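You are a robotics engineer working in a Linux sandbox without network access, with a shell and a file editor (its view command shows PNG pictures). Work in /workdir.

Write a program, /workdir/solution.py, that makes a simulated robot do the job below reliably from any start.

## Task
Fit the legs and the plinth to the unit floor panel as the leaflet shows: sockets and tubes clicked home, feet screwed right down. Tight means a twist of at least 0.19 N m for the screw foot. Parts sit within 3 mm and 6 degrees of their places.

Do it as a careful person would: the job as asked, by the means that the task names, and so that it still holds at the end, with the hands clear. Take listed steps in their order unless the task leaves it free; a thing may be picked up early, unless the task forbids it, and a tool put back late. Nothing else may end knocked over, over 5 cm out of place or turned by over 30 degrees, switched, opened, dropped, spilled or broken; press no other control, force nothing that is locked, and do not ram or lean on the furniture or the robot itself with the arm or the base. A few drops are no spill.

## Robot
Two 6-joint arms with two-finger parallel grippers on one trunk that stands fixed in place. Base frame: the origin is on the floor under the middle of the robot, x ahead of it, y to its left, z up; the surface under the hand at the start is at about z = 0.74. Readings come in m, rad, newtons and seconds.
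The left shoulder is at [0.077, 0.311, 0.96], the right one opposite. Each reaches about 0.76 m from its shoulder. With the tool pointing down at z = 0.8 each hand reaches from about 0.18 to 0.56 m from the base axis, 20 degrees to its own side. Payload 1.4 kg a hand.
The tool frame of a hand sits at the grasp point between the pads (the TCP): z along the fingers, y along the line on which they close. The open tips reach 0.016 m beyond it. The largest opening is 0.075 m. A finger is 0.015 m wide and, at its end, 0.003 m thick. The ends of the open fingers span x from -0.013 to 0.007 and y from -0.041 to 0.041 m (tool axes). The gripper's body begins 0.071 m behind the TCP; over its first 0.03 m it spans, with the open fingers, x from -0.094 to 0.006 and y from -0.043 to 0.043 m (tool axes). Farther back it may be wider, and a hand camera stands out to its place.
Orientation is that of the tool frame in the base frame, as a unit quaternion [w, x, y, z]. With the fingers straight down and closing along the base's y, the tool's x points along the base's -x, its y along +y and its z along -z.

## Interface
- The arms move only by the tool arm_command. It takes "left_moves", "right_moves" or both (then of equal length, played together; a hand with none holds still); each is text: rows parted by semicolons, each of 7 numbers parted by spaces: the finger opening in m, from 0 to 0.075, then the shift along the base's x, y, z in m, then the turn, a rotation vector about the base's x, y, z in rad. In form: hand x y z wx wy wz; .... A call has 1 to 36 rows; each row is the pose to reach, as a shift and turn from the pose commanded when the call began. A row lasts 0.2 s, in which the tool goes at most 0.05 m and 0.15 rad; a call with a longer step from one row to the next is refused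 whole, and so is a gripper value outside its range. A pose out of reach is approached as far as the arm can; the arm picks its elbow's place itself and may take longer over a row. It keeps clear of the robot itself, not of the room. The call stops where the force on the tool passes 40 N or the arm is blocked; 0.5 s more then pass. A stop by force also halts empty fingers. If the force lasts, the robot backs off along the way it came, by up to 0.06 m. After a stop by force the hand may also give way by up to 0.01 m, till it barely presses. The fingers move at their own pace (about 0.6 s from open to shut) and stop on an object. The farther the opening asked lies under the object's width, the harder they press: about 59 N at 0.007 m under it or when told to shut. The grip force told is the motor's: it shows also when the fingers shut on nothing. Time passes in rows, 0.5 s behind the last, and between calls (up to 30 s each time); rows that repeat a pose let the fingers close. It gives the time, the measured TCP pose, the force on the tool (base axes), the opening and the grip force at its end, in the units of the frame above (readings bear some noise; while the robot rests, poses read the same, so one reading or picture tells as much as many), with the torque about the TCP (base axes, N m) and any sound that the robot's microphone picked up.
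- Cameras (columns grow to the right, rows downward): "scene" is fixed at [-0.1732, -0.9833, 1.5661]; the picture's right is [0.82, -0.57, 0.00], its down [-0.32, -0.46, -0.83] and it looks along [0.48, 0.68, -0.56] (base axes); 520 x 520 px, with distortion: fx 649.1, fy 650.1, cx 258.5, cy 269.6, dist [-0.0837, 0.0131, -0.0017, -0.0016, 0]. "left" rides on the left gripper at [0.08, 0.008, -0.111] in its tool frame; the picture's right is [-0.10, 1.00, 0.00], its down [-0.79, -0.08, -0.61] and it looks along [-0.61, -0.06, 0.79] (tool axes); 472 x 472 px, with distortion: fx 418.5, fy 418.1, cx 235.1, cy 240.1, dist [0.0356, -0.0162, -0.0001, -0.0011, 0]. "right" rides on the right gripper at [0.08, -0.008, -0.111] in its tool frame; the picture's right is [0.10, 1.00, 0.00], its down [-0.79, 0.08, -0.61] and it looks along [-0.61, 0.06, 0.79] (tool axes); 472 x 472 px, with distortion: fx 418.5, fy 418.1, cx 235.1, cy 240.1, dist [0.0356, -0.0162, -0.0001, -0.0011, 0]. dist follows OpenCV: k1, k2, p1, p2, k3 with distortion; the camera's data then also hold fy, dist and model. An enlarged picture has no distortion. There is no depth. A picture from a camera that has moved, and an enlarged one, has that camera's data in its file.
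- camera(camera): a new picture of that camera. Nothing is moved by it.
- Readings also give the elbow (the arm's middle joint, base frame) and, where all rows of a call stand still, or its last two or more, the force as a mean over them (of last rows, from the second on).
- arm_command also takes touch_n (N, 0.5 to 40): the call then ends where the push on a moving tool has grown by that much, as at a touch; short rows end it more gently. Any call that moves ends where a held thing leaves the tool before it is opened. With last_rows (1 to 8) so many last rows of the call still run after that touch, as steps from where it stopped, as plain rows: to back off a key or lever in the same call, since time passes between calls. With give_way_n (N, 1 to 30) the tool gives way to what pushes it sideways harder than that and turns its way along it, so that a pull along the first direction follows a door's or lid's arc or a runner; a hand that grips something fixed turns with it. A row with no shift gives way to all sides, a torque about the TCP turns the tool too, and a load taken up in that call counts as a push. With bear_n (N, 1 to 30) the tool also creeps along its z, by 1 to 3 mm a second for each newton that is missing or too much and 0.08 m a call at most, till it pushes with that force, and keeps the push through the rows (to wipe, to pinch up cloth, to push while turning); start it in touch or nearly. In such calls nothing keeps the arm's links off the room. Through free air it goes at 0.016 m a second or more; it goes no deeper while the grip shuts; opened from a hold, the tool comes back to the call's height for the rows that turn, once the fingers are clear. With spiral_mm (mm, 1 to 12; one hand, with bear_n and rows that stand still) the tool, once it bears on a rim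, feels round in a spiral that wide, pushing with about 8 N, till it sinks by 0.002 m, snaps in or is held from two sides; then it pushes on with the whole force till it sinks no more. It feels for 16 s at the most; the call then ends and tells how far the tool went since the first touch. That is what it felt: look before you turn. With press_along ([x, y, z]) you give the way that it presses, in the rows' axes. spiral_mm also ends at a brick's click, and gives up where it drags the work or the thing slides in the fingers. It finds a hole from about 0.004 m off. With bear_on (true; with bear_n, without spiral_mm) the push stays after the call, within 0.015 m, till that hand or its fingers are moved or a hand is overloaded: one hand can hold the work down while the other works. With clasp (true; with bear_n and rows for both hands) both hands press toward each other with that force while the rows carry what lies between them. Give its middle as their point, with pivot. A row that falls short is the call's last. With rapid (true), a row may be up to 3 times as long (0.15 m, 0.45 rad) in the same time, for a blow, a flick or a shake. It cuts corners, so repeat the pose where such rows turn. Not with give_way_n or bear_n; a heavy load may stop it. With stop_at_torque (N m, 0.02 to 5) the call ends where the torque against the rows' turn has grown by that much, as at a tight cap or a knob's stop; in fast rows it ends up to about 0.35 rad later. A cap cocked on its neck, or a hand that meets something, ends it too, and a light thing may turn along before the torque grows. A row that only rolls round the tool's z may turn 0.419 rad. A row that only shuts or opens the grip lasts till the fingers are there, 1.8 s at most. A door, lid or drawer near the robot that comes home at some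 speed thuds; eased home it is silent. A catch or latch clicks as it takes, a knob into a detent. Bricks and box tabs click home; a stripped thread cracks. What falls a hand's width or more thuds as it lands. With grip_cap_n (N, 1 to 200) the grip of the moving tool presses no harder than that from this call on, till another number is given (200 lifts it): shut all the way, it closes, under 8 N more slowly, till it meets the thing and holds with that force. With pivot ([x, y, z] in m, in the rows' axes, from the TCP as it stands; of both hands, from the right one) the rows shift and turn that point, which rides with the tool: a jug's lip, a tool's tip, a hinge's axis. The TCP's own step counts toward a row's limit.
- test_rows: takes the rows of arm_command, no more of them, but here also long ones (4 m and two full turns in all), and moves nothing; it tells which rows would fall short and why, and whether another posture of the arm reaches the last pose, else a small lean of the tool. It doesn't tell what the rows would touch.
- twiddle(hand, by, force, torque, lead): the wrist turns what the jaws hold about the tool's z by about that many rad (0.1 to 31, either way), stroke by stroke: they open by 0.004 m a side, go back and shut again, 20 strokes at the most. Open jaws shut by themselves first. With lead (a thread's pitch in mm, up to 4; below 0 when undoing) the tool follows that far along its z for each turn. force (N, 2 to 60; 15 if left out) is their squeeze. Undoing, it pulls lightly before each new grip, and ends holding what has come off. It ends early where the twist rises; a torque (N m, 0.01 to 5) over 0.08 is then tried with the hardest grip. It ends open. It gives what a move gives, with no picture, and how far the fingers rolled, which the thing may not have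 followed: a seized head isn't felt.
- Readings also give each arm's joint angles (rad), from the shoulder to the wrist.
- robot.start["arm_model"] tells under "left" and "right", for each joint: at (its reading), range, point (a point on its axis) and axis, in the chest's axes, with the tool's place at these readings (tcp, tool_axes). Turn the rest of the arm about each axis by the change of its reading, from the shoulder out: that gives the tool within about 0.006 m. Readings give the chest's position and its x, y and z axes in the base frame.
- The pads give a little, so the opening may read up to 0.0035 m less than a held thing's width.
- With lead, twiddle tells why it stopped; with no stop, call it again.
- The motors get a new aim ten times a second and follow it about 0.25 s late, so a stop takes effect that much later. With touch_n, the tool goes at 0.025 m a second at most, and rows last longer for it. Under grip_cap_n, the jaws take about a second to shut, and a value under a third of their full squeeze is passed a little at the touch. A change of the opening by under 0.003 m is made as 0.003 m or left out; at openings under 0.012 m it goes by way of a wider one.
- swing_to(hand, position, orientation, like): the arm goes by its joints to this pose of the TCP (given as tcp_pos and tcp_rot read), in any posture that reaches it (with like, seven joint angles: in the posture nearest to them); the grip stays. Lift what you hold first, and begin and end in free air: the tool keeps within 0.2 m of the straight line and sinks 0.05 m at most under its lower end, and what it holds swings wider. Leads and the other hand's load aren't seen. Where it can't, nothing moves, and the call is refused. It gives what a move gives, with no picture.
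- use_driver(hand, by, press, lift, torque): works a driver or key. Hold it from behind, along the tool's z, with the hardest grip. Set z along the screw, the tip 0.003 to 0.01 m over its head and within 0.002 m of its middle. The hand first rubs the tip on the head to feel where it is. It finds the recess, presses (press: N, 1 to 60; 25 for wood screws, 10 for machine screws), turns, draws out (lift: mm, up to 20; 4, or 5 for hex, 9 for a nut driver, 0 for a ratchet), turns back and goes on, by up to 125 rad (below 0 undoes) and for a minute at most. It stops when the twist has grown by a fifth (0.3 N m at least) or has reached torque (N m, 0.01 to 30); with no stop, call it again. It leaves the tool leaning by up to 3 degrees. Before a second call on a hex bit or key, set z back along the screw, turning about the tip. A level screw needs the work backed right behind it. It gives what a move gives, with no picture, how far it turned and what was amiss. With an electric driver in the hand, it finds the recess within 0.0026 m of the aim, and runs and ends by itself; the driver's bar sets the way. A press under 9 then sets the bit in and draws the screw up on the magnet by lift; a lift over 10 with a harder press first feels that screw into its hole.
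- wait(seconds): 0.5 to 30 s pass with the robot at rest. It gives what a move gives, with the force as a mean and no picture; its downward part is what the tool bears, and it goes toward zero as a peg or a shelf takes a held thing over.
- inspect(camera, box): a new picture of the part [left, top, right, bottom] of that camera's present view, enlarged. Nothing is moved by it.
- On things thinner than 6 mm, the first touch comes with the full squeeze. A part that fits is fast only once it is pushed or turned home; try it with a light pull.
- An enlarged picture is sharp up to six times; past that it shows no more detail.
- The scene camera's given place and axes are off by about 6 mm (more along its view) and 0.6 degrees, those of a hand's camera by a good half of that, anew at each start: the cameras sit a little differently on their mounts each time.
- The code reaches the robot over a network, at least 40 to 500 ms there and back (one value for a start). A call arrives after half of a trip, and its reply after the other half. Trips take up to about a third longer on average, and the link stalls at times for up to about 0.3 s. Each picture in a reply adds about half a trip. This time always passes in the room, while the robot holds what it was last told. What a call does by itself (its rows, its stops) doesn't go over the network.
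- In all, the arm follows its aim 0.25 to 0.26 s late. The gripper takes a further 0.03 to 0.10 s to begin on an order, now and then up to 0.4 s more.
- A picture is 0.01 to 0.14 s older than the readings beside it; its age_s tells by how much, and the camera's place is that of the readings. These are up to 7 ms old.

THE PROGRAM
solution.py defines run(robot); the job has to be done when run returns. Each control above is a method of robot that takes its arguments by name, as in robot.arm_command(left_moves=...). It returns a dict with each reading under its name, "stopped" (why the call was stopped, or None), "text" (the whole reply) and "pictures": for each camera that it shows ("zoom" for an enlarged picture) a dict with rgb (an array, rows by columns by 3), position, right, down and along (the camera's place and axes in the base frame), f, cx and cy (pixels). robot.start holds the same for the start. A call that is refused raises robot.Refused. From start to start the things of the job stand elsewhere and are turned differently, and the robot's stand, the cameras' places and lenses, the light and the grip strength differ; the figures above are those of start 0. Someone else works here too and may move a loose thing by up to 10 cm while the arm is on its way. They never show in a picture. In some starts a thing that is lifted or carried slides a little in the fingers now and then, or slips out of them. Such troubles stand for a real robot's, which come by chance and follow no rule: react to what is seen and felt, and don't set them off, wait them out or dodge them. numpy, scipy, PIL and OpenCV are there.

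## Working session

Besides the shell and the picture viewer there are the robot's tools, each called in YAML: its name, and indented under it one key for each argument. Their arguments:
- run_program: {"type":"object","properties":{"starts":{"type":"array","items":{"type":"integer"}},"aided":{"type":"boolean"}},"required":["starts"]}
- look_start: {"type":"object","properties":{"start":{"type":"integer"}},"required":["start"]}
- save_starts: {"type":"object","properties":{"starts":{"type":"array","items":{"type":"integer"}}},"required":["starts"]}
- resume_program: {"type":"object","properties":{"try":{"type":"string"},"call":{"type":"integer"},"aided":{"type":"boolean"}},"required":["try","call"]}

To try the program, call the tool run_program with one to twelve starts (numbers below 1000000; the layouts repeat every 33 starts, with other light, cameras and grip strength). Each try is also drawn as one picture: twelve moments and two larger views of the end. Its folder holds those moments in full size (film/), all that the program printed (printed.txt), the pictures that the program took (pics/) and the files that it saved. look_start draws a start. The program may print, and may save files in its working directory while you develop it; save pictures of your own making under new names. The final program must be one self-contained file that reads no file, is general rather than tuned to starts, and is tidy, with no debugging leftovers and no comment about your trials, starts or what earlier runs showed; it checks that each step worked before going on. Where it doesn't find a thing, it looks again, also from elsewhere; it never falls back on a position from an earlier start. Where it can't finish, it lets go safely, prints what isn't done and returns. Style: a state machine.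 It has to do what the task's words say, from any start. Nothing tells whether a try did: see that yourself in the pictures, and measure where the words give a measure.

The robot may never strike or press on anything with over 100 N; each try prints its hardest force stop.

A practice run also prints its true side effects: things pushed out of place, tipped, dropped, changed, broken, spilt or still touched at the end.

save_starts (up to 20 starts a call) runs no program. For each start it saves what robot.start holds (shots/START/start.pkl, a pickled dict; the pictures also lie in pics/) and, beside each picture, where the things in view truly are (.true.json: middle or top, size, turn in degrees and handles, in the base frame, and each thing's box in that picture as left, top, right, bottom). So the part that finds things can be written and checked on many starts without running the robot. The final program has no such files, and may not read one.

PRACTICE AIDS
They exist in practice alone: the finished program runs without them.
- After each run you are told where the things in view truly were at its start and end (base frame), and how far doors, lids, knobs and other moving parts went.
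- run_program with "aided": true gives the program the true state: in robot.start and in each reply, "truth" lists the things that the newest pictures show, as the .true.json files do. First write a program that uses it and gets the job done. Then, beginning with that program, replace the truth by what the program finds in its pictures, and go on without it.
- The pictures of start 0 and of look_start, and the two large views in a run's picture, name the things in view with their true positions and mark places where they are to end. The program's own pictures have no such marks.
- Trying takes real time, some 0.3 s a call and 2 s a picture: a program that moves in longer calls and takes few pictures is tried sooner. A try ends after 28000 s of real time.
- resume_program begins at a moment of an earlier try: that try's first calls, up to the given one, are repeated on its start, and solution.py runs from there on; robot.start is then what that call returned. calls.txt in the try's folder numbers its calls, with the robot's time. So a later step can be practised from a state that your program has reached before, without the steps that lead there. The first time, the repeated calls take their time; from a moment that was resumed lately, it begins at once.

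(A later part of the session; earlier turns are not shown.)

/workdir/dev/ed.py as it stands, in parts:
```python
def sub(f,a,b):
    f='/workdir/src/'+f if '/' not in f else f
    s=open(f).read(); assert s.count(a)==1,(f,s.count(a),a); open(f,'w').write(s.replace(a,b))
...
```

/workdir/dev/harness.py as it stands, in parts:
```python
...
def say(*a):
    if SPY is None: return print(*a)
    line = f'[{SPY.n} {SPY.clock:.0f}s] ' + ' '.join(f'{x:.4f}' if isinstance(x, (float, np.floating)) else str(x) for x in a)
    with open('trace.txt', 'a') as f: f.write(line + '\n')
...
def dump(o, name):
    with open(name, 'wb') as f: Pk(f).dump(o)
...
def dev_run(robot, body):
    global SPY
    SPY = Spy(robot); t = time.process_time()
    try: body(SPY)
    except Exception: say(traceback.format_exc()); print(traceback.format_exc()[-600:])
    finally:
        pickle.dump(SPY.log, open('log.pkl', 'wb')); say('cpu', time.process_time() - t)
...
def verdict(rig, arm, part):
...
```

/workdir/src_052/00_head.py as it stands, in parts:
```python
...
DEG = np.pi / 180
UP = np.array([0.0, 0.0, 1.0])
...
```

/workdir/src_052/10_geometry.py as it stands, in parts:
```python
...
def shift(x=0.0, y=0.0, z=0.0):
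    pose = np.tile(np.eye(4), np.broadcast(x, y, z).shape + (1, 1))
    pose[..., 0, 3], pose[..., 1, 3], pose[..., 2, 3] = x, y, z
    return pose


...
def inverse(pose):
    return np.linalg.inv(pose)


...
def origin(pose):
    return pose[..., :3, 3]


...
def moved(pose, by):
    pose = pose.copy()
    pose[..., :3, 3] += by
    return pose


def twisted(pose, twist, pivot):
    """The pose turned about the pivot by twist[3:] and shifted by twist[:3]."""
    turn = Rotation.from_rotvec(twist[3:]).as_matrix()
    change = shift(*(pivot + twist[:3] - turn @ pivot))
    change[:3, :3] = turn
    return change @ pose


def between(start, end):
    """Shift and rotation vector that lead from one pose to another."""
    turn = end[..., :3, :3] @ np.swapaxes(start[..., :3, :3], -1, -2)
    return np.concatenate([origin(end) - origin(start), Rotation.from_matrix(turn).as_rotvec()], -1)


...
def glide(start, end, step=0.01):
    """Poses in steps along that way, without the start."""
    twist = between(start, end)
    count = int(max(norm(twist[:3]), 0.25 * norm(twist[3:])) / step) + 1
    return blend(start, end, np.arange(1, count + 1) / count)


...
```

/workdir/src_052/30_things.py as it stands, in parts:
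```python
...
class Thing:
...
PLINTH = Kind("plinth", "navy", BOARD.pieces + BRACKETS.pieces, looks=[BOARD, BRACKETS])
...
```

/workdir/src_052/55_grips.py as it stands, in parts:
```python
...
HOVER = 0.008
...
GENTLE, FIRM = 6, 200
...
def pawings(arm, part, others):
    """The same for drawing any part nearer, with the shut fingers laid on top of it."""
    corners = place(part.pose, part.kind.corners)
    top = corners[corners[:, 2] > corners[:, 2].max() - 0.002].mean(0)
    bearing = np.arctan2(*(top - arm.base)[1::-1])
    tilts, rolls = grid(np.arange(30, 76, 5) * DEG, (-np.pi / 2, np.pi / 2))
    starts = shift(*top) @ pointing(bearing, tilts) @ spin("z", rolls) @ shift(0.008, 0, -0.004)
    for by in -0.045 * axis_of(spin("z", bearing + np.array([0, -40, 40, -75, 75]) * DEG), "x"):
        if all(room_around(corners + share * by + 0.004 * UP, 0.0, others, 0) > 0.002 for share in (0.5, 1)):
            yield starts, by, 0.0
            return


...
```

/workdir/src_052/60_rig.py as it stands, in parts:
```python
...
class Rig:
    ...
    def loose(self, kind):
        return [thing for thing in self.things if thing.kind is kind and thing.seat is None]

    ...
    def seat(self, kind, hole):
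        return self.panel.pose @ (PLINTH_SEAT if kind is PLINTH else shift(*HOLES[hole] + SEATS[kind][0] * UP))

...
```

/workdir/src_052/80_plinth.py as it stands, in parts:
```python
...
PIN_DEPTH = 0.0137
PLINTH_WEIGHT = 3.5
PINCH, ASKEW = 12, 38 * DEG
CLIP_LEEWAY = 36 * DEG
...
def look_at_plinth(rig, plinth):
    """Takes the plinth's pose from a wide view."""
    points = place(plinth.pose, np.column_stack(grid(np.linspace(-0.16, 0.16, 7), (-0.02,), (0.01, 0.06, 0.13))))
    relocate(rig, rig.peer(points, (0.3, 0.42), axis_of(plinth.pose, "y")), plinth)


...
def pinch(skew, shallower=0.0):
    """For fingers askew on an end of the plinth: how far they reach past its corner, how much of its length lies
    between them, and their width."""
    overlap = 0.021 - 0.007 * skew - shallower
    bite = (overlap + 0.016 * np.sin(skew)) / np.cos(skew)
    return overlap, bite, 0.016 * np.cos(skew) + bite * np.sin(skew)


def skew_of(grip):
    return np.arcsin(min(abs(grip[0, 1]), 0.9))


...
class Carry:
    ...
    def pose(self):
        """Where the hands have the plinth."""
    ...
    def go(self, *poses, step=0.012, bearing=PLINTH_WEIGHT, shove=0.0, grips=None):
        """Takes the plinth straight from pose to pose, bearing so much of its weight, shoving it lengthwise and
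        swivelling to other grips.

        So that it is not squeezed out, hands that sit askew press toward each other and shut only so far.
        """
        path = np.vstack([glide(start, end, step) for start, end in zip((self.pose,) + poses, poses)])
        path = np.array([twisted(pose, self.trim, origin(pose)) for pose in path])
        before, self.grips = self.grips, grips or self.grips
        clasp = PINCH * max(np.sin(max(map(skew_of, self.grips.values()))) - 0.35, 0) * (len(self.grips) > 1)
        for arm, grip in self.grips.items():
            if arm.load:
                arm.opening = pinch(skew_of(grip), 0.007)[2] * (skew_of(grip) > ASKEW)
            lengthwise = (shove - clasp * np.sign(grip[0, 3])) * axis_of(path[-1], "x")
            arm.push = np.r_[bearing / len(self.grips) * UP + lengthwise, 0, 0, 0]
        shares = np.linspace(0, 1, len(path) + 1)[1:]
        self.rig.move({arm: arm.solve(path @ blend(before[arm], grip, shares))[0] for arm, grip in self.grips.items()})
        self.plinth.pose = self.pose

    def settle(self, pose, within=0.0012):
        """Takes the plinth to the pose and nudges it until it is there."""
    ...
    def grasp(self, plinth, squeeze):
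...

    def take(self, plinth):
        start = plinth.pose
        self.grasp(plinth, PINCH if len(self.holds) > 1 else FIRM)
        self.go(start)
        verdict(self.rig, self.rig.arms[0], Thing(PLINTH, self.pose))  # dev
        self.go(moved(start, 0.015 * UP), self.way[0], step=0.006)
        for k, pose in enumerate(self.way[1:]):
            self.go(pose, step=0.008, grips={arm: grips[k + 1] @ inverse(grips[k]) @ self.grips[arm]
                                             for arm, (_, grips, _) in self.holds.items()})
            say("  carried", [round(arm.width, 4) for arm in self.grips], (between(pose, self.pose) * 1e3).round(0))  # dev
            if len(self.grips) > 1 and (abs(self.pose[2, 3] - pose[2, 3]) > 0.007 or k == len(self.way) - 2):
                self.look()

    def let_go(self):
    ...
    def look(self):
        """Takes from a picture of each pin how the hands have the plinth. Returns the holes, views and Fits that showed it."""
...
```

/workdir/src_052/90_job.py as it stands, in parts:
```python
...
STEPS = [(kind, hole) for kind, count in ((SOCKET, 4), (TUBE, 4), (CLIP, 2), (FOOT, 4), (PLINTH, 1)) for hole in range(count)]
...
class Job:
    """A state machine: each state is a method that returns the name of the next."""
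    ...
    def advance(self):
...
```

```bash
cd /workdir; cat dev/ed.py; python3 - <<'E'
exec(open('/workdir/dev/ed.py').read())
f='src/80_plinth.py'
sub(f,'''        So that it is not squeezed out, hands that sit askew press toward each other and shut only so far.
        """
        path = np.vstack([glide(start, end, step) for start, end in zip((self.pose,) + poses, poses)])
        path = np.array([twisted(pose, self.trim, origin(pose)) for pose in path])
        before, self.grips = self.grips, grips or self.grips
        clasp = PINCH * max(np.sin(max(map(skew_of, self.grips.values()))) - 0.35, 0) * (len(self.grips) > 1)
        for arm, grip in self.grips.items():
            if arm.load:
                arm.opening = pinch(skew_of(grip), 0.007)[2] * (skew_of(grip) > ASKEW)
''','''        So that it is not squeezed out, hands that sit askew press toward each other, and the more while one is not shut.
        """
        path = np.vstack([glide(start, end, step) for start, end in zip((self.pose,) + poses, poses)])
        path = np.array([twisted(pose, self.trim, origin(pose)) for pose in path])
        before, self.grips = self.grips, grips or self.grips
        clasp = PINCH * max(np.sin(max(map(skew_of, self.grips.values()))) - 0.35, 0)
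        clasp = (CLASP if any(arm.opening for arm in self.grips) else clasp) * (len(self.grips) > 1)
        for arm, grip in self.grips.items():
''')
sub(f,'''PINCH, ASKEW = 12, 38 * DEG''','''PINCH, CLASP, ASKEW = 12, 8, 38 * DEG
SNUG = 0.002''')
sub(f,'''    def take(self, plinth):
        start = plinth.pose
        self.grasp(plinth, PINCH if len(self.holds) > 1 else FIRM)
        self.go(start)
''','''    def close_in(self, askew=ASKEW):
        """Shuts each hand; but one that sits more askew than this only as far as the plinth's corner leaves room."""
        for arm in self.grips:
            skew = skew_of(inverse(self.pose) @ arm.tool)
            arm.opening = min(arm.opening, pinch(skew, SNUG)[2] * (skew > askew))

    def take(self, plinth):
        start = plinth.pose
        self.grasp(plinth, PINCH if len(self.holds) > 1 else FIRM)
        self.close_in()
        self.go(start)
''')
sub(f,'''        for k, pose in enumerate(self.way[1:]):
            self.go(pose, step=0.008,''','''        for k, pose in enumerate(self.way[1:]):
            self.close_in()
            self.go(pose, step=0.008,''')
sub(f,'''            say("  carried", [round(arm.width, 4) for arm in self.grips], (between(pose, self.pose) * 1e3).round(0))  # dev
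            if len(self.grips) > 1 and (abs(self.pose[2, 3] - pose[2, 3]) > 0.007 or k == len(self.way) - 2):
                self.look()
''','''            say("  carried", [(round(arm.width, 4), round(float(arm.opening), 4), round(skew_of(inverse(self.pose) @ arm.tool) / DEG), round(skew_of(self.grips[arm]) / DEG)) for arm in self.grips], (between(pose, self.pose) * 1e3).round(0))  # dev
            if len(self.grips) > 1 and (abs(self.pose[2, 3] - pose[2, 3]) > 0.007 or k == len(self.way) - 2):
                self.look()
        self.close_in(np.pi)
''')
sub('src/55_grips.py','''starts = shift(*top) @ pointing''','''starts = shift(*top - 0.007 * UP) @ pointing''')
E
cat > dev/x53.py <<'E'
# plinth carry only, with virtual legs
START = int(os.path.basename(os.getcwd()).split('start')[1]) if 'start' in os.getcwd() else -1
VARIANTS = {}
def body(robot):
    global CLASP, SNUG, ASKEW, PINCH
    job = Job(robot); rig = job.rig
    while job.state != 'choose': job.advance()
    k = (START // 33) % len(PARAMS); CLASP, SNUG, ASKEW = PARAMS[k]; say('PARAMS', PARAMS[k])
    for kind, hole in STEPS[:-1]:
        t = Thing(kind, rig.seat(kind, hole)); t.seat, t.home = (kind, hole), True; rig.things.append(t)
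    plinth = rig.loose(PLINTH)[0]
    look_at_plinth(rig, plinth)
    dump((job, robot.n), f'ck_{robot.n:04d}_choose.pkl')
    job.step = STEPS[-1]; job.state = 'take_plinth'
    job.advance()
    say('RESULT', job.state)
    if job.state == 'hang_plinth':
        job.carry.settle(moved(job.carry.goal @ shift(y=0.012), (PIN_DEPTH + HOVER + 0.005) * UP), 0.003)
        job.carry.look(); verdict(rig, rig.arms[0], Thing(PLINTH, job.carry.pose))
        say('GRIPS', [(round(a.width, 4), origin(g).round(3), round(skew_of(g) / DEG)) for a, g in job.carry.grips.items()])
    else:
        for _ in range(3):
            if job.state == 'recover': job.advance()
PARAMS = [(8, 0.002, 38 * DEG), (11, 0.002, 38 * DEG), (8, 0.0, 34 * DEG)]
def run(robot): dev_run(robot, body)
E
dev/build.sh x53.py
```

```text
def sub(f,a,b):
    f='/workdir/src/'+f if '/' not in f else f
    s=open(f).read(); assert s.count(a)==1,(f,s.count(a),a); open(f,'w').write(s.replace(a,b))
def cut(f,a,b,new):
    f='/workdir/src/'+f if '/' not in f else f
    s=open(f).read(); i=s.index(a); j=s.index(b,i) if b else len(s); open(f,'w').write(s[:i]+new+s[j:])
```

run_program:
  starts: [15,48,81,114,147,180,31,64,97,130,163,196]
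  aided: true

```text
start 15: the program ran to its end; ended at 328 s after 149 calls; force stops 0; side effects: leg plinth is still touched; picture: runs/053_start15/film.png
truly, at the start (base frame, m): unit floor panel middle [0.495, -0.1, 0.749], turned -90.0 degrees; plinth clip middle [0.47, -0.524, 0.748], turned 94.0 degrees; short navy plinth middle [0.758, -0.09, 0.8], turned -86.0 degrees; leg socket middle [0.502, 0.291, 0.758], turned 89.0 degrees; leg tube middle [0.352, 0.111, 0.756], turned 38.0 degrees; screw foot middle [0.605, 0.321, 0.76], turned -165.0 degrees; leg socket middle [0.48, -0.321, 0.768], turned -90.0 degrees; leg tube middle [0.323, -0.166, 0.756], turned 83.0 degrees; screw foot middle [0.386, -0.442, 0.76], turned -84.0 degrees; leg socket middle [0.427, 0.11, 0.759], turned 4.0 degrees; leg tube middle [0.41, 0.251, 0.756], turned 71.0 degrees; screw foot middle [0.675, 0.151, 0.76], turned 148.0 degrees; leg socket middle [0.48, -0.409, 0.768], turned -90.0 degrees; leg tube middle [0.34, -0.333, 0.756], turned 120.0 degrees; screw foot middle [0.681, -0.418, 0.76], turned 61.0 degrees; leg parts holder middle [0.525, 0.165, 0.751], turned -90.0 degrees
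truly, at the end (base frame, m): unit floor panel middle [0.495, -0.1, 0.749], turned -90.0 degrees; plinth clip middle [0.39, 0.401, 0.748], turned 53.0 degrees; plinth clip middle [0.47, -0.524, 0.748], turned 94.0 degrees; short navy plinth middle [0.601, -0.101, 0.848], turned -90.0 degrees; leg socket middle [0.502, 0.291, 0.758], turned 89.0 degrees; leg tube middle [0.352, 0.111, 0.756], turned 38.0 degrees; screw foot middle [0.605, 0.321, 0.76], turned -165.0 degrees; leg socket middle [0.48, -0.321, 0.768], turned -90.0 degrees; leg tube middle [0.323, -0.166, 0.756], turned 83.0 degrees; screw foot middle [0.386, -0.442, 0.76], turned -84.0 degrees; leg socket middle [0.427, 0.11, 0.759], turned 4.0 degrees; leg tube middle [0.41, 0.251, 0.756], turned 71.0 degrees; screw foot middle [0.675, 0.151, 0.76], turned 148.0 degrees; leg socket middle [0.48, -0.409, 0.768], turned -90.0 degrees; leg tube middle [0.34, -0.333, 0.756], turned 120.0 degrees; screw foot middle [0.681, -0.418, 0.76], turned 61.0 degrees

start 48: the program ran to its end; ended at 365 s after 163 calls; force stops 0; side effects: none; picture: runs/053_start48/film.png
truly, at the start (base frame, m): unit floor panel middle [0.495, -0.1, 0.749], turned -90.0 degrees; plinth clip middle [0.39, 0.401, 0.748], turned 53.0 degrees; plinth clip middle [0.47, -0.524, 0.748], turned 94.0 degrees; short navy plinth middle [0.758, -0.09, 0.8], turned -86.0 degrees; leg tube middle [0.352, 0.111, 0.756], turned 38.0 degrees; screw foot middle [0.605, 0.321, 0.76], turned -165.0 degrees; leg socket middle [0.48, -0.321, 0.768], turned -90.0 degrees; leg tube middle [0.323, -0.166, 0.756], turned 83.0 degrees; screw foot middle [0.386, -0.442, 0.76], turned -84.0 degrees; leg socket middle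 [0.427, 0.11, 0.759], turned 4.0 degrees; leg tube middle [0.41, 0.251, 0.756], turned 71.0 degrees; screw foot middle [0.675, 0.151, 0.76], turned 148.0 degrees; leg socket middle [0.48, -0.409, 0.768], turned -90.0 degrees; leg tube middle [0.34, -0.333, 0.756], turned 120.0 degrees; screw foot middle [0.681, -0.418, 0.76], turned 61.0 degrees; leg parts holder middle [0.524, -0.365, 0.751], turned -90.0 degrees
truly, at the end (base frame, m): unit floor panel middle [0.495, -0.1, 0.749], turned -90.0 degrees; plinth clip middle [0.39, 0.401, 0.748], turned 53.0 degrees; plinth clip middle [0.47, -0.524, 0.748], turned 94.0 degrees; short navy plinth middle [0.666, -0.063, 0.805], turned -105.0 degrees; leg socket middle [0.502, 0.291, 0.758], turned 89.0 degrees; leg tube middle [0.352, 0.111, 0.756], turned 38.0 degrees; screw foot middle [0.605, 0.321, 0.76], turned -165.0 degrees; leg socket middle [0.48, -0.321, 0.768], turned -90.0 degrees; leg tube middle [0.323, -0.166, 0.756], turned 83.0 degrees; screw foot middle [0.386, -0.442, 0.76], turned -84.0 degrees; leg socket middle [0.427, 0.11, 0.759], turned 4.0 degrees; leg tube middle [0.41, 0.251, 0.756], turned 71.0 degrees; screw foot middle [0.675, 0.151, 0.76], turned 148.0 degrees; leg socket middle [0.48, -0.409, 0.768], turned -90.0 degrees; leg tube middle [0.34, -0.333, 0.756], turned 120.0 degrees; screw foot middle [0.681, -0.418, 0.76], turned 61.0 degrees
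take_plinth: a part slipped out of the right hand

start 81: the program ran to its end; ended at 313 s after 164 calls; force stops 0; side effects: none; picture: runs/053_start81/film.png
truly, at the start (base frame, m): unit floor panel middle [0.495, -0.1, 0.749], turned -90.0 degrees; plinth clip middle [0.39, 0.401, 0.748], turned 53.0 degrees; plinth clip middle [0.47, -0.524, 0.748], turned 94.0 degrees; short navy plinth middle [0.758, -0.09, 0.8], turned -86.0 degrees; leg socket middle [0.502, 0.291, 0.758], turned 89.0 degrees; leg tube middle [0.352, 0.111, 0.756], turned 38.0 degrees; screw foot middle [0.605, 0.321, 0.76], turned -165.0 degrees; leg socket middle [0.48, -0.321, 0.768], turned -90.0 degrees; leg tube middle [0.323, -0.166, 0.756], turned 83.0 degrees; screw foot middle [0.386, -0.442, 0.76], turned -84.0 degrees; leg socket middle [0.427, 0.11, 0.759], turned 4.0 degrees; leg tube middle [0.41, 0.251, 0.756], turned 71.0 degrees; screw foot middle [0.675, 0.151, 0.76], turned 148.0 degrees; leg socket middle [0.48, -0.409, 0.768], turned -90.0 degrees; leg tube middle [0.34, -0.333, 0.756], turned 120.0 degrees; screw foot middle [0.681, -0.418, 0.76], turned 61.0 degrees
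truly, at the end (base frame, m): unit floor panel middle [0.495, -0.1, 0.749], turned -90.0 degrees; plinth clip middle [0.39, 0.401, 0.748], turned 53.0 degrees; plinth clip middle [0.47, -0.524, 0.748], turned 94.0 degrees; short navy plinth middle [0.76, -0.092, 0.755], turned -90.0 degrees; leg socket middle [0.502, 0.291, 0.758], turned 89.0 degrees; leg tube middle [0.352, 0.111, 0.756], turned 38.0 degrees; screw foot middle [0.605, 0.321, 0.76], turned -165.0 degrees; leg socket middle [0.48, -0.321, 0.768], turned -90.0 degrees; screw foot middle [0.386, -0.442, 0.76], turned -84.0 degrees; leg socket middle [0.427, 0.11, 0.759], turned 4.0 degrees; leg tube middle [0.41, 0.251, 0.756], turned 71.0 degrees; screw foot middle [0.675, 0.151, 0.76], turned 148.0 degrees; leg socket middle [0.48, -0.409, 0.768], turned -90.0 degrees; leg tube middle [0.34, -0.333, 0.756], turned 120.0 degrees; screw foot middle [0.681, -0.418, 0.76], turned 61.0 degrees; leg parts holder middle [0.525, 0.165, 0.751], turned -90.0 degrees
take_plinth: a part slipped out of the left hand

start 114: the program ran to its end; ended at 301 s after 155 calls; force stops 0; side effects: none; picture: runs/053_start114/film.png
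truly, at the start (base frame, m): unit floor panel middle [0.495, -0.1, 0.749], turned -90.0 degrees; plinth clip middle [0.39, 0.401, 0.748], turned 53.0 degrees; plinth clip middle [0.47, -0.524, 0.748], turned 94.0 degrees; short navy plinth middle [0.758, -0.09, 0.8], turned -86.0 degrees; leg socket middle [0.502, 0.291, 0.758], turned 89.0 degrees; leg tube middle [0.352, 0.111, 0.756], turned 38.0 degrees; screw foot middle [0.605, 0.321, 0.76], turned -165.0 degrees; leg socket middle [0.48, -0.321, 0.768], turned -90.0 degrees; leg tube middle [0.323, -0.166, 0.756], turned 83.0 degrees; screw foot middle [0.386, -0.442, 0.76], turned -84.0 degrees; leg tube middle [0.41, 0.251, 0.756], turned 71.0 degrees; screw foot middle [0.675, 0.151, 0.76], turned 148.0 degrees; leg socket middle [0.48, -0.409, 0.768], turned -90.0 degrees; leg tube middle [0.34, -0.333, 0.756], turned 120.0 degrees; screw foot middle [0.681, -0.418, 0.76], turned 61.0 degrees; leg parts holder middle [0.524, -0.365, 0.751], turned -90.0 degrees
truly, at the end (base frame, m): unit floor panel middle [0.493, -0.1, 0.749], turned -90.0 degrees; plinth clip middle [0.39, 0.401, 0.748], turned 53.0 degrees; plinth clip middle [0.47, -0.524, 0.748], turned 94.0 degrees; short navy plinth middle [0.753, -0.127, 0.771], turned -94.0 degrees; leg socket middle [0.502, 0.291, 0.758], turned 89.0 degrees; leg tube middle [0.352, 0.111, 0.756], turned 38.0 degrees; screw foot middle [0.605, 0.321, 0.76], turned -165.0 degrees; leg socket middle [0.48, -0.321, 0.768], turned -90.0 degrees; leg tube middle [0.323, -0.166, 0.756], turned 83.0 degrees; screw foot middle [0.386, -0.442, 0.76], turned -84.0 degrees; leg socket middle [0.427, 0.11, 0.759], turned 4.0 degrees; leg tube middle [0.41, 0.251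, 0.756], turned 71.0 degrees; screw foot middle [0.675, 0.151, 0.76], turned 148.0 degrees; leg socket middle [0.48, -0.409, 0.768], turned -90.0 degrees; leg tube middle [0.34, -0.333, 0.756], turned 120.0 degrees; screw foot middle [0.681, -0.418, 0.76], turned 61.0 degrees
take_plinth: a part slipped out of the right hand
recover: a part slipped out of the left hand

start 147: the program ran to its end; ended at 276 s after 150 calls; force stops 0; side effects: none; picture: runs/053_start147/film.png
truly, at the start (base frame, m): unit floor panel middle [0.495, -0.1, 0.749], turned -90.0 degrees; plinth clip middle [0.39, 0.401, 0.748], turned 53.0 degrees; plinth clip middle [0.47, -0.524, 0.748], turned 94.0 degrees; short navy plinth middle [0.758, -0.09, 0.8], turned -86.0 degrees; leg socket middle [0.502, 0.291, 0.758], turned 89.0 degrees; leg tube middle [0.352, 0.111, 0.756], turned 38.0 degrees; screw foot middle [0.605, 0.321, 0.76], turned -165.0 degrees; leg socket middle [0.48, -0.321, 0.768], turned -90.0 degrees; leg tube middle [0.323, -0.166, 0.756], turned 83.0 degrees; screw foot middle [0.386, -0.442, 0.76], turned -84.0 degrees; leg tube middle [0.41, 0.251, 0.756], turned 71.0 degrees; screw foot middle [0.675, 0.151, 0.76], turned 148.0 degrees; leg socket middle [0.48, -0.409, 0.768], turned -90.0 degrees; leg tube middle [0.34, -0.333, 0.756], turned 120.0 degrees; screw foot middle [0.681, -0.418, 0.76], turned 61.0 degrees; leg parts holder middle [0.524, -0.365, 0.751], turned -90.0 degrees
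truly, at the end (base frame, m): unit floor panel middle [0.495, -0.1, 0.749], turned -90.0 degrees; plinth clip middle [0.39, 0.401, 0.748], turned 53.0 degrees; plinth clip middle [0.47, -0.524, 0.748], turned 94.0 degrees; short navy plinth middle [0.656, -0.052, 0.828], turned -85.0 degrees; leg socket middle [0.502, 0.291, 0.758], turned 89.0 degrees; leg tube middle [0.352, 0.111, 0.756], turned 38.0 degrees; screw foot middle [0.605, 0.321, 0.76], turned -165.0 degrees; leg socket middle [0.48, -0.321, 0.768], turned -90.0 degrees; leg tube middle [0.323, -0.166, 0.756], turned 83.0 degrees; screw foot middle [0.386, -0.442, 0.76], turned -84.0 degrees; leg socket middle [0.427, 0.11, 0.759], turned 4.0 degrees; leg tube middle [0.41, 0.251, 0.756], turned 71.0 degrees; screw foot middle [0.663, 0.152, 0.76], turned 147.0 degrees; leg socket middle [0.48, -0.409, 0.768], turned -90.0 degrees; leg tube middle [0.34, -0.333, 0.756], turned 120.0 degrees; screw foot middle [0.681, -0.418, 0.76], turned 61.0 degrees
take_plinth: a part slipped out of the left hand
recover: a part slipped out of the right hand

start 180: the program ran to its end; ended at 307 s after 156 calls; force stops 0; side effects: none; picture: runs/053_start180/film.png
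truly, at the start (base frame, m): unit floor panel middle [0.495, -0.1, 0.749], turned -90.0 degrees; plinth clip middle [0.39, 0.401, 0.748], turned 53.0 degrees; plinth clip middle [0.47, -0.524, 0.748], turned 94.0 degrees; short navy plinth middle [0.758, -0.09, 0.8], turned -86.0 degrees; leg socket middle [0.502, 0.291, 0.758], turned 89.0 degrees; leg tube middle [0.352, 0.111, 0.756], turned 38.0 degrees; screw foot middle [0.605, 0.321, 0.76], turned -165.0 degrees; leg socket middle [0.48, -0.321, 0.768], turned -90.0 degrees; leg tube middle [0.323, -0.166, 0.756], turned 83.0 degrees; screw foot middle [0.386, -0.442, 0.76], turned -84.0 degrees; leg socket middle [0.427, 0.11, 0.759], turned 4.0 degrees; leg tube middle [0.41, 0.251, 0.756], turned 71.0 degrees; screw foot middle [0.675, 0.151, 0.76], turned 148.0 degrees; leg socket middle [0.48, -0.409, 0.768], turned -90.0 degrees; leg tube middle [0.34, -0.333, 0.756], turned 120.0 degrees; screw foot middle [0.681, -0.418, 0.76], turned 61.0 degrees
truly, at the end (base frame, m): unit floor panel middle [0.494, -0.1, 0.749], turned -90.0 degrees; plinth clip middle [0.47, -0.524, 0.748], turned 94.0 degrees; short navy plinth middle [0.702, -0.115, 0.762], turned -91.0 degrees; leg socket middle [0.502, 0.291, 0.758], turned 89.0 degrees; leg tube middle [0.352, 0.111, 0.756], turned 38.0 degrees; screw foot middle [0.605, 0.321, 0.76], turned -165.0 degrees; leg socket middle [0.48, -0.321, 0.768], turned -90.0 degrees; leg tube middle [0.323, -0.166, 0.756], turned 83.0 degrees; screw foot middle [0.386, -0.442, 0.76], turned -84.0 degrees; leg socket middle [0.427, 0.11, 0.759], turned 4.0 degrees; leg tube middle [0.41, 0.251, 0.756], turned 71.0 degrees; screw foot middle [0.675, 0.151, 0.76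], turned 148.0 degrees; leg socket middle [0.48, -0.409, 0.768], turned -90.0 degrees; leg tube middle [0.34, -0.333, 0.756], turned 120.0 degrees; screw foot middle [0.681, -0.418, 0.76], turned 61.0 degrees; leg parts holder middle [0.525, 0.165, 0.751], turned -90.0 degrees
take_plinth: a part slipped out of the right hand
recover: a part slipped out of the left hand

start 31: the program ran to its end; ended at 336 s after 150 calls; force stops 0; side effects: leg plinth is still touched; picture: runs/053_start31/film.png
truly, at the start (base frame, m): unit floor panel middle [0.549, -0.106, 0.749], turned -90.0 degrees; plinth clip middle [0.389, 0.01, 0.748], turned 164.0 degrees; plinth clip middle [0.408, -0.586, 0.748], turned -81.0 degrees; short navy plinth middle [0.738, -0.044, 0.805], turned -84.0 degrees; leg socket middle [0.555, 0.328, 0.758], turned 135.0 degrees; leg tube middle [0.376, 0.139, 0.756], turned 84.0 degrees; screw foot middle [0.422, 0.331, 0.76], turned 54.0 degrees; leg socket middle [0.524, -0.313, 0.768], turned -97.0 degrees; leg tube middle [0.379, -0.302, 0.756], turned -14.0 degrees; screw foot middle [0.75, -0.411, 0.76], turned -62.0 degrees; leg tube middle [0.395, 0.199, 0.79], turned -76.0 degrees; screw foot middle [0.698, 0.209, 0.76], turned -162.0 degrees; leg socket middle [0.513, -0.4, 0.768], turned -97.0 degrees; leg tube middle [0.389, -0.436, 0.756], turned -82.0 degrees; screw foot middle [0.372, -0.198, 0.76], turned 154.0 degrees; leg parts holder middle [0.562, -0.362, 0.751], turned -97.0 degrees
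truly, at the end (base frame, m): unit floor panel middle [0.549, -0.106, 0.749], turned -90.0 degrees; plinth clip middle [0.389, 0.01, 0.748], turned 164.0 degrees; plinth clip middle [0.408, -0.586, 0.748], turned -81.0 degrees; short navy plinth middle [0.66, -0.108, 0.844], turned -91.0 degrees; leg socket middle [0.555, 0.328, 0.758], turned 135.0 degrees; leg tube middle [0.376, 0.139, 0.756], turned 84.0 degrees; screw foot middle [0.422, 0.331, 0.76], turned 54.0 degrees; leg socket middle [0.524, -0.313, 0.768], turned -97.0 degrees; leg tube middle [0.379, -0.302, 0.756], turned -14.0 degrees; screw foot middle [0.75, -0.411, 0.76], turned -62.0 degrees; leg socket middle [0.484, 0.101, 0.759], turned -59.0 degrees; leg tube middle [0.395, 0.199, 0.79], turned -76.0 degrees; screw foot middle [0.698, 0.209, 0.76], turned -162.0 degrees; leg socket middle [0.513, -0.4, 0.768], turned -97.0 degrees; leg tube middle [0.389, -0.436, 0.756], turned -82.0 degrees; screw foot middle [0.372, -0.198, 0.76], turned 154.0 degrees

start 64: the program ran to its end; ended at 288 s after 140 calls; force stops 0; side effects: none; picture: runs/053_start64/film.png
truly, at the start (base frame, m): unit floor panel middle [0.549, -0.106, 0.749], turned -90.0 degrees; plinth clip middle [0.389, 0.01, 0.748], turned 164.0 degrees; plinth clip middle [0.408, -0.586, 0.748], turned -81.0 degrees; short navy plinth middle [0.738, -0.044, 0.805], turned -84.0 degrees; leg socket middle [0.555, 0.328, 0.758], turned 135.0 degrees; leg tube middle [0.376, 0.139, 0.756], turned 84.0 degrees; screw foot middle [0.422, 0.331, 0.76], turned 54.0 degrees; leg socket middle [0.524, -0.313, 0.768], turned -97.0 degrees; leg tube middle [0.379, -0.302, 0.756], turned -14.0 degrees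; screw foot middle [0.75, -0.411, 0.76], turned -62.0 degrees; leg socket middle [0.484, 0.101, 0.759], turned -59.0 degrees; leg tube middle [0.395, 0.199, 0.79], turned -76.0 degrees; screw foot middle [0.698, 0.209, 0.76], turned -162.0 degrees; leg socket middle [0.513, -0.4, 0.768], turned -97.0 degrees; leg tube middle [0.389, -0.436, 0.756], turned -82.0 degrees; screw foot middle [0.372, -0.198, 0.76], turned 154.0 degrees
truly, at the end (base frame, m): unit floor panel middle [0.549, -0.106, 0.749], turned -90.0 degrees; plinth clip middle [0.389, 0.01, 0.748], turned 164.0 degrees; plinth clip middle [0.408, -0.586, 0.748], turned -81.0 degrees; short navy plinth middle [0.688, 0.063, 0.805], turned -83.0 degrees; leg socket middle [0.555, 0.328, 0.758], turned 135.0 degrees; leg tube middle [0.376, 0.139, 0.756], turned 84.0 degrees; screw foot middle [0.422, 0.331, 0.76], turned 54.0 degrees; leg socket middle [0.524, -0.313, 0.768], turned -97.0 degrees; leg tube middle [0.379, -0.302, 0.756], turned -14.0 degrees; screw foot middle [0.75, -0.411, 0.76], turned -62.0 degrees; leg tube middle [0.395, 0.199, 0.79], turned -76.0 degrees; screw foot middle [0.723, 0.249, 0.76], turned 110.0 degrees; leg socket middle [0.513, -0.4, 0.768], turned -97.0 degrees; screw foot middle [0.372, -0.198, 0.76], turned 154.0 degrees; plinth holder middle [0.709, 0.0, 0.754], turned -83.0 degrees; plinth leaflet middle [0.929, -0.07, 0.873], turned -92.0 degrees
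take_plinth: a part slipped out of the left hand
recover: row 12 steps farther than a row can; nothing moved
recover: row 12 steps farther than a row can; nothing moved
recover: row 12 steps farther than a row can; nothing moved

start 97: the program ran to its end; ended at 354 s after 185 calls; force stops 0; side effects: none; picture: runs/053_start97/film.png
truly, at the start (base frame, m): unit floor panel middle [0.549, -0.106, 0.749], turned -90.0 degrees; plinth clip middle [0.389, 0.01, 0.748], turned 164.0 degrees; plinth clip middle [0.408, -0.586, 0.748], turned -81.0 degrees; short navy plinth middle [0.738, -0.044, 0.805], turned -84.0 degrees; leg socket middle [0.555, 0.328, 0.758], turned 135.0 degrees; leg tube middle [0.376, 0.139, 0.756], turned 84.0 degrees; screw foot middle [0.422, 0.331, 0.76], turned 54.0 degrees; leg socket middle [0.524, -0.313, 0.768], turned -97.0 degrees; leg tube middle [0.379, -0.302, 0.756], turned -14.0 degrees; screw foot middle [0.75, -0.411, 0.76], turned -62.0 degrees; leg socket middle [0.484, 0.101, 0.759], turned -59.0 degrees; leg tube middle [0.395, 0.199, 0.79], turned -76.0 degrees; screw foot middle [0.698, 0.209, 0.76], turned -162.0 degrees; leg socket middle [0.513, -0.4, 0.768], turned -97.0 degrees; leg tube middle [0.389, -0.436, 0.756], turned -82.0 degrees; screw foot middle [0.372, -0.198, 0.76], turned 154.0 degrees
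truly, at the end (base frame, m): unit floor panel middle [0.549, -0.106, 0.749], turned -90.0 degrees; plinth clip middle [0.389, 0.01, 0.748], turned 164.0 degrees; plinth clip middle [0.408, -0.586, 0.748], turned -81.0 degrees; short navy plinth middle [0.556, -0.092, 0.771], turned -91.0 degrees; leg tube middle [0.376, 0.139, 0.756], turned 84.0 degrees; screw foot middle [0.422, 0.331, 0.76], turned 54.0 degrees; leg socket middle [0.524, -0.313, 0.768], turned -97.0 degrees; leg tube middle [0.379, -0.302, 0.756], turned -14.0 degrees; screw foot middle [0.75, -0.411, 0.76], turned -62.0 degrees; leg socket middle [0.484, 0.101, 0.759], turned -59.0 degrees; leg tube middle [0.395, 0.199, 0.79], turned -76.0 degrees; screw foot middle [0.698, 0.209, 0.76], turned -162.0 degrees; leg socket middle [0.513, -0.4, 0.768], turned -97.0 degrees; leg tube middle [0.389, -0.436, 0.756], turned -82.0 degrees; screw foot middle [0.372, -0.198, 0.76], turned 154.0 degrees; leg parts holder middle [0.584, 0.145, 0.751], turned -92.0 degrees
take_plinth: a part slipped out of the left hand

start 130: the program ran to its end; ended at 348 s after 163 calls; force stops 0; side effects: none; picture: runs/053_start130/film.png
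truly, at the start (base frame, m): unit floor panel middle [0.549, -0.106, 0.749], turned -90.0 degrees; plinth clip middle [0.389, 0.01, 0.748], turned 164.0 degrees; plinth clip middle [0.408, -0.586, 0.748], turned -81.0 degrees; short navy plinth middle [0.738, -0.044, 0.805], turned -84.0 degrees; leg socket middle [0.555, 0.328, 0.758], turned 135.0 degrees; leg tube middle [0.376, 0.139, 0.756], turned 84.0 degrees; leg socket middle [0.524, -0.313, 0.768], turned -97.0 degrees; leg tube middle [0.379, -0.302, 0.756], turned -14.0 degrees; screw foot middle [0.75, -0.411, 0.76], turned -62.0 degrees; leg socket middle [0.484, 0.101, 0.759], turned -59.0 degrees; leg tube middle [0.395, 0.199, 0.79], turned -76.0 degrees; screw foot middle [0.698, 0.209, 0.76], turned -162.0 degrees; leg socket middle [0.513, -0.4, 0.768], turned -97.0 degrees; leg tube middle [0.389, -0.436, 0.756], turned -82.0 degrees; screw foot middle [0.372, -0.198, 0.76], turned 154.0 degrees; leg parts holder middle [0.584, 0.145, 0.751], turned -92.0 degrees
truly, at the end (base frame, m): unit floor panel middle [0.549, -0.106, 0.749], turned -90.0 degrees; plinth clip middle [0.389, 0.01, 0.748], turned 164.0 degrees; plinth clip middle [0.408, -0.586, 0.748], turned -81.0 degrees; short navy plinth middle [0.713, -0.042, 0.805], turned -74.0 degrees; leg socket middle [0.555, 0.328, 0.758], turned 135.0 degrees; leg tube middle [0.376, 0.139, 0.756], turned 84.0 degrees; screw foot middle [0.422, 0.331, 0.76], turned 54.0 degrees; leg socket middle [0.524, -0.313, 0.768], turned -97.0 degrees; leg tube middle [0.379, -0.302, 0.756], turned -14.0 degrees; screw foot middle [0.75, -0.411, 0.76], turned -62.0 degrees; leg socket middle [0.484, 0.101, 0.759], turned -59.0 degrees; leg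 tube middle [0.395, 0.199, 0.79], turned -76.0 degrees; screw foot middle [0.698, 0.209, 0.76], turned -162.0 degrees; leg socket middle [0.513, -0.4, 0.768], turned -97.0 degrees; leg tube middle [0.389, -0.436, 0.756], turned -82.0 degrees; screw foot middle [0.372, -0.198, 0.76], turned 154.0 degrees
take_plinth: a part slipped out of the left hand

start 163: the program ran to its end; ended at 317 s after 159 calls; force stops 0; side effects: none; picture: runs/053_start163/film.png
truly, at the start (base frame, m): unit floor panel middle [0.549, -0.106, 0.749], turned -90.0 degrees; plinth clip middle [0.389, 0.01, 0.748], turned 164.0 degrees; plinth clip middle [0.408, -0.586, 0.748], turned -81.0 degrees; short navy plinth middle [0.738, -0.044, 0.805], turned -84.0 degrees; leg socket middle [0.555, 0.328, 0.758], turned 135.0 degrees; leg tube middle [0.376, 0.139, 0.756], turned 84.0 degrees; screw foot middle [0.422, 0.331, 0.76], turned 54.0 degrees; leg socket middle [0.524, -0.313, 0.768], turned -97.0 degrees; leg tube middle [0.379, -0.302, 0.756], turned -14.0 degrees; screw foot middle [0.75, -0.411, 0.76], turned -62.0 degrees; leg socket middle [0.484, 0.101, 0.759], turned -59.0 degrees; leg tube middle [0.395, 0.199, 0.79], turned -76.0 degrees; screw foot middle [0.698, 0.209, 0.76], turned -162.0 degrees; leg socket middle [0.513, -0.4, 0.768], turned -97.0 degrees; leg tube middle [0.389, -0.436, 0.756], turned -82.0 degrees; screw foot middle [0.372, -0.198, 0.76], turned 154.0 degrees
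truly, at the end (base frame, m): unit floor panel middle [0.549, -0.106, 0.749], turned -90.0 degrees; plinth clip middle [0.389, 0.01, 0.748], turned 164.0 degrees; plinth clip middle [0.408, -0.586, 0.748], turned -81.0 degrees; short navy plinth middle [0.686, -0.033, 0.8], turned -85.0 degrees; leg socket middle [0.555, 0.328, 0.758], turned 135.0 degrees; leg tube middle [0.376, 0.139, 0.756], turned 84.0 degrees; screw foot middle [0.422, 0.331, 0.76], turned 54.0 degrees; leg socket middle [0.523, -0.314, 0.768], turned -97.0 degrees; leg tube middle [0.379, -0.302, 0.756], turned -14.0 degrees; screw foot middle [0.75, -0.411, 0.76], turned -62.0 degrees; leg socket middle [0.483, 0.101, 0.759], turned -59.0 degrees; leg tube middle [0.395, 0.199, 0.79], turned -76.0 degrees; screw foot middle [0.698, 0.209, 0.76], turned -162.0 degrees; leg socket middle [0.513, -0.401, 0.768], turned -97.0 degrees; leg tube middle [0.389, -0.436, 0.756], turned -82.0 degrees; screw foot middle [0.372, -0.198, 0.76], turned 154.0 degrees
take_plinth: a part slipped out of the left hand

start 196: the program ran to its end; ended at 289 s after 157 calls; force stops 0; side effects: none; picture: runs/053_start196/film.png
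truly, at the start (base frame, m): unit floor panel middle [0.549, -0.106, 0.749], turned -90.0 degrees; plinth clip middle [0.389, 0.01, 0.748], turned 164.0 degrees; plinth clip middle [0.408, -0.586, 0.748], turned -81.0 degrees; short navy plinth middle [0.738, -0.044, 0.805], turned -84.0 degrees; leg socket middle [0.555, 0.328, 0.758], turned 135.0 degrees; leg tube middle [0.376, 0.139, 0.756], turned 84.0 degrees; screw foot middle [0.422, 0.331, 0.76], turned 54.0 degrees; leg socket middle [0.524, -0.313, 0.768], turned -97.0 degrees; leg tube middle [0.379, -0.302, 0.756], turned -14.0 degrees; screw foot middle [0.75, -0.411, 0.76], turned -62.0 degrees; leg socket middle [0.484, 0.101, 0.759], turned -59.0 degrees; leg tube middle [0.395, 0.199, 0.79], turned -76.0 degrees; screw foot middle [0.698, 0.209, 0.76], turned -162.0 degrees; leg socket middle [0.513, -0.4, 0.768], turned -97.0 degrees; leg tube middle [0.389, -0.436, 0.756], turned -82.0 degrees; screw foot middle [0.372, -0.198, 0.76], turned 154.0 degrees
truly, at the end (base frame, m): unit floor panel middle [0.549, -0.106, 0.749], turned -90.0 degrees; plinth clip middle [0.389, 0.01, 0.748], turned 164.0 degrees; plinth clip middle [0.408, -0.586, 0.748], turned -81.0 degrees; short navy plinth middle [0.726, 0.014, 0.805], turned -84.0 degrees; leg socket middle [0.555, 0.328, 0.758], turned 135.0 degrees; leg tube middle [0.376, 0.139, 0.756], turned 84.0 degrees; screw foot middle [0.422, 0.331, 0.76], turned 54.0 degrees; leg socket middle [0.524, -0.313, 0.768], turned -97.0 degrees; leg tube middle [0.379, -0.302, 0.756], turned -14.0 degrees; screw foot middle [0.75, -0.411, 0.76], turned -62.0 degrees; leg socket middle [0.484, 0.101, 0.759], turned -59.0 degrees; screw foot middle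 [0.698, 0.209, 0.76], turned -162.0 degrees; leg socket middle [0.513, -0.4, 0.768], turned -97.0 degrees; leg tube middle [0.389, -0.436, 0.756], turned -82.0 degrees; screw foot middle [0.372, -0.198, 0.76], turned 154.0 degrees; leg parts holder middle [0.584, 0.145, 0.751], turned -92.0 degrees
take_plinth: a part slipped out of the left hand
```

```bash
cd /workdir; for s in 15 48 114 64 130 163; do echo == $s; grep -A16 -E "CARRY" runs/053_start$s/trace.txt | grep -vE "board|slid|TRUE" | cut -c1-150 | head -10; done; 
```

```text
== 15
[119 266s] CARRY right x0.13 h0.098 t76 m55>25 blind0.3 | left x-0.13 h0.100 t72 m55>30 blind0.3 cost 15.5 z0.80 final
[131 298s]   shut [(0.0494, 0.0483, array([ 1., -1.,  4.,  3., -9., -6.])), (0.0494, 0.0483, array([-0.,  0., -1., -4., -0., -8.]))]
[132 300s]   clasped [(0.0499, array([-0.,  5.,  4., 12., -4.,  4.])), (0.0498, array([ -2.,  -4.,   0.,  -8.,   1., -24.]))]
[136 308s]   carried [(0.046, 0.0455, 52, 52), (0.0459, 0.0426, 51, 51)] [ -0.  -0.   0. -22.   0.   4.]
[137 310s]   carried [(0.0429, 0.0418, 49, 48), (0.0425, 0.0412, 46, 48)] [ -0.  -4.   1. -29.  -4.  18.]
[138 312s]   carried [(0.0409, 0.0393, 46, 44), (0.0397, 0.0371, 43, 45)] [ -2.  -6.  -2. -37.  10.  24.]
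[139 314s]   carried [(0.038, 0.037, 42, 40), (0.0375, 0.0346, 39, 42)] [ -2.  -6.  -2. -32.  10.  25.]
[140 316s]   carried [(0.0354, 0.0343, 39, 37), (0.0359, 0.0324, 36, 39)] [ -1.  -6.   2. -28.   2.  29.]
[141 318s]   carried [(0.0331, 0.0319, 35, 33), (0.0343, 0.0, 32, 36)] [ -2.  -6.   1. -28.   2.  26.]
[142 320s]   carried [(0.0291, 0.0, 29, 29), (0.0324, 0.0, 30, 33)] [ -2.  -3.   3. -22.  -5.  11.]
== 48
[119 256s] CARRY right x0.13 h0.098 t76 m55>30 blind0.5 | left x-0.13 h0.100 t72 m55>20 blind0.3 cost 15.8 z0.80 final
[131 287s]   shut [(0.0496, 0.0483, array([-2., -3., -3., -5.,  2., -2.])), (0.0504, 0.0483, array([  2.,  -2.,  12.,  -1., -15.,  -5.]))]
[132 289s]   clasped [(0.0479, array([-2., -0.,  1.,  4.,  0.,  5.])), (0.0484, array([ -0.,  -6.,  12.,  -7., -14., -26.]))]
[136 297s]   carried [(0.0459, 0.0458, 52, 52), (0.0459, 0.0431, 53, 50)] [ -2.   5.  -5.  18.  17. -17.]
[137 299s]   carried [(0.0428, 0.0422, 45, 49), (0.0442, 0.0431, 50, 46)] [ -1.  15.  -3.  93.  15. -47.]
[138 302s]   carried [(0.0409, 0.0364, 37, 46), (0.0428, 0.0403, 48, 42)] [ -2.  25.   1. 160.  13. -97.]
[139 305s]   carried [(0.0367, 0.0, 29, 43), (0.0417, 0.0389, 45, 37)] [  -6.   42.   13.  329.    3. -148.]
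[142 311s]   ! arm_command stopped in row 4 (right hand): the held thing left the tool; the commanded pose is now the measured one | stopped in row 4 
[142 311s] SETBACK take_plinth a part slipped out of the right hand 
[142 311s] RESULT recover
== 114
[119 226s] CARRY right x0.13 h0.098 t76 m55>30 blind0.5 | left x-0.13 h0.100 t72 m55>25 blind0.3 cost 15.6 z0.80 final
[133 256s]   shut [(0.0492, 0.0483, array([ -4.,  -1., -12.,  -1.,  33., -11.])), (0.049, 0.0483, array([ -1.,  -1., -10.,   4.,  18.,  -4.]))]
[134 257s]   clasped [(0.0499, array([ -4.,   4., -11.,   1.,  34.,  -2.])), (0.0504, array([ -2.,  -8., -13.,   2.,  18., -21.]))]
[138 264s]   carried [(0.0506, 0.0432, 49, 52), (0.0439, 0.0437, 54, 51)] [ -2.   8.  -1.  19.   9. -36.]
[139 265s]   carried [(0.046, 0.0389, 44, 49), (0.0439, 0.0437, 52, 47)] [ -3.   9.  -1.  46.  15. -54.]
[140 267s]   ! arm_command stopped in row 4 (left hand): the held thing left the tool; the commanded pose is now the measured one | stopped in row 4 (
[140 267s]   carried [(0.0437, 0.0355, 41, 46), (0.0412, 0.0419, 48, 44)] [ -1.  11.   4.  51.   6. -56.]
[141 269s]   carried [(0.035, 0.0332, 38, 43), (0.038, 0.0388, 26, 40)] [-15.  10.  31. 122. -44.  71.]
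[144 274s] SETBACK take_plinth a part slipped out of the right hand 
[144 274s] RESULT recover
== 64
[118 246s] CARRY right x0.14 h0.100 t72 m50>30 blind0.5 | left x-0.14 h0.098 t76 m30>30 blind0.3 cost 10.9 z0.80 final
[129 275s]   shut [(0.0436, 0.0426, array([ 2.,  0.,  4.,  2., -7.,  4.])), (0.0301, 0.0285, array([-2., -2.,  0., -5., 13., -6.]))]
[130 278s]   clasped [(0.0439, array([  7.,   4.,  39.,   2., -66.,  22.])), (0.0293, array([ -6., -10.,  -3.,  -7.,  30., -24.]))]
[131 279s]   ! arm_command None | right hand out of reach, approached as far as the arm can: row 1 (row 1: the arm is stretched; short by 0.005 m and 
[133 281s]   ! arm_command None | right hand out of reach, approached as far as the arm can: row 1 (row 1: the arm is stretched; short by 0.019 m and 
[134 282s]   ! arm_command None | right hand out of reach, approached as far as the arm can: row 2 (row 2: the arm is stretched; short by 0.032 m and 
[134 282s]   carried [(0.0452, 0.0411, 54, 46), (0.0277, 0.0, 14, 30)] [  6. -21. -18. -73. -53. 169.]
[137 287s]   ! arm_command stopped in row 2 (left hand): the held thing left the tool; the commanded pose is now the measured one | right hand out of 
[137 287s] SETBACK take_plinth a part slipped out of the left hand 
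[137 287s] RESULT recover
== 130
[118 244s] CARRY right x0.14 h0.100 t72 m50>30 blind0.3 | left x-0.14 h0.098 t76 m30>30 blind0.5 cost 10.9 z0.80 final
[132 279s]   shut [(0.0437, 0.0426, array([  2.,  -1.,   5.,  -8., -10.,  -5.])), (0.0281, 0.0285, array([ -3.,   0.,  -4.,  -5.,  14., -14.]))]
[133 281s]   clasped [(0.0437, array([  1.,   2.,   4.,  -5., -12.,   3.])), (0.0277, array([ -5.,  -3.,  -4.,  -6.,  14., -25.]))]
[136 286s]   ! arm_command stopped in row 7 (right hand): the held thing left the tool; the commanded pose is now the measured one | stopped in row 7 
[137 288s]   ! arm_command stopped in row 5 (left hand): the held thing left the tool; the commanded pose is now the measured one | stopped in row 5 (
[137 288s] SETBACK take_plinth a part slipped out of the left hand 
[137 288s] RESULT recover
[139 295s]   settle [-16.    7.9  18.8  55.4 -30.8  62.5] [0.0398, 0.0]
[140 296s]   settle [-5.1  1.4  3.6  2.8 -2.9 -0.1] [0.0398, 0.0]
[141 298s]   settle [  0.1   1.9   5.2  20.  -12.5   3. ] [0.0398, 0.0]
== 163
[118 221s] CARRY right x0.14 h0.100 t72 m50>25 blind0.5 | left x-0.14 h0.111 t76 m30>30 blind0.7 cost 11.5 z0.80 final
[132 252s]   shut [(0.0442, 0.0426, array([ -2.,  -3., -10.,  -0.,  16.,  -3.])), (0.0284, 0.0285, array([ -3.,  -2.,   0.,  -4.,  -3., -18.]))]
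[133 254s]   clasped [(0.0431, array([ -4.,  -1., -10.,   4.,  15.,   3.])), (0.0286, array([ -5.,  -6.,  -1.,  -4.,  -4., -30.]))]
[137 261s]   ! arm_command stopped in row 5 (right hand): the held thing left the tool; the commanded pose is now the measured one | stopped in row 5 
[137 261s]   carried [(0.0391, 0.039, 47, 46), (0.0295, 0.0, 27, 29)] [ -6.   7.  -2. 125.  25.  -6.]
[138 265s]   ! arm_command stopped in row 8 (right hand): the held thing left the tool; the commanded pose is now the measured one | stopped in row 8 
[138 265s] SETBACK take_plinth a part slipped out of the left hand 
[138 265s] RESULT recover
[140 273s]   settle [-26.3  23.7  25.3 194.8 -31.8 111.1] [0.0382, 0.0]
[141 275s]   settle [ -3.9   5.6   7.6  91.6 -22.3   2.5] [0.0382, 0.0]
```

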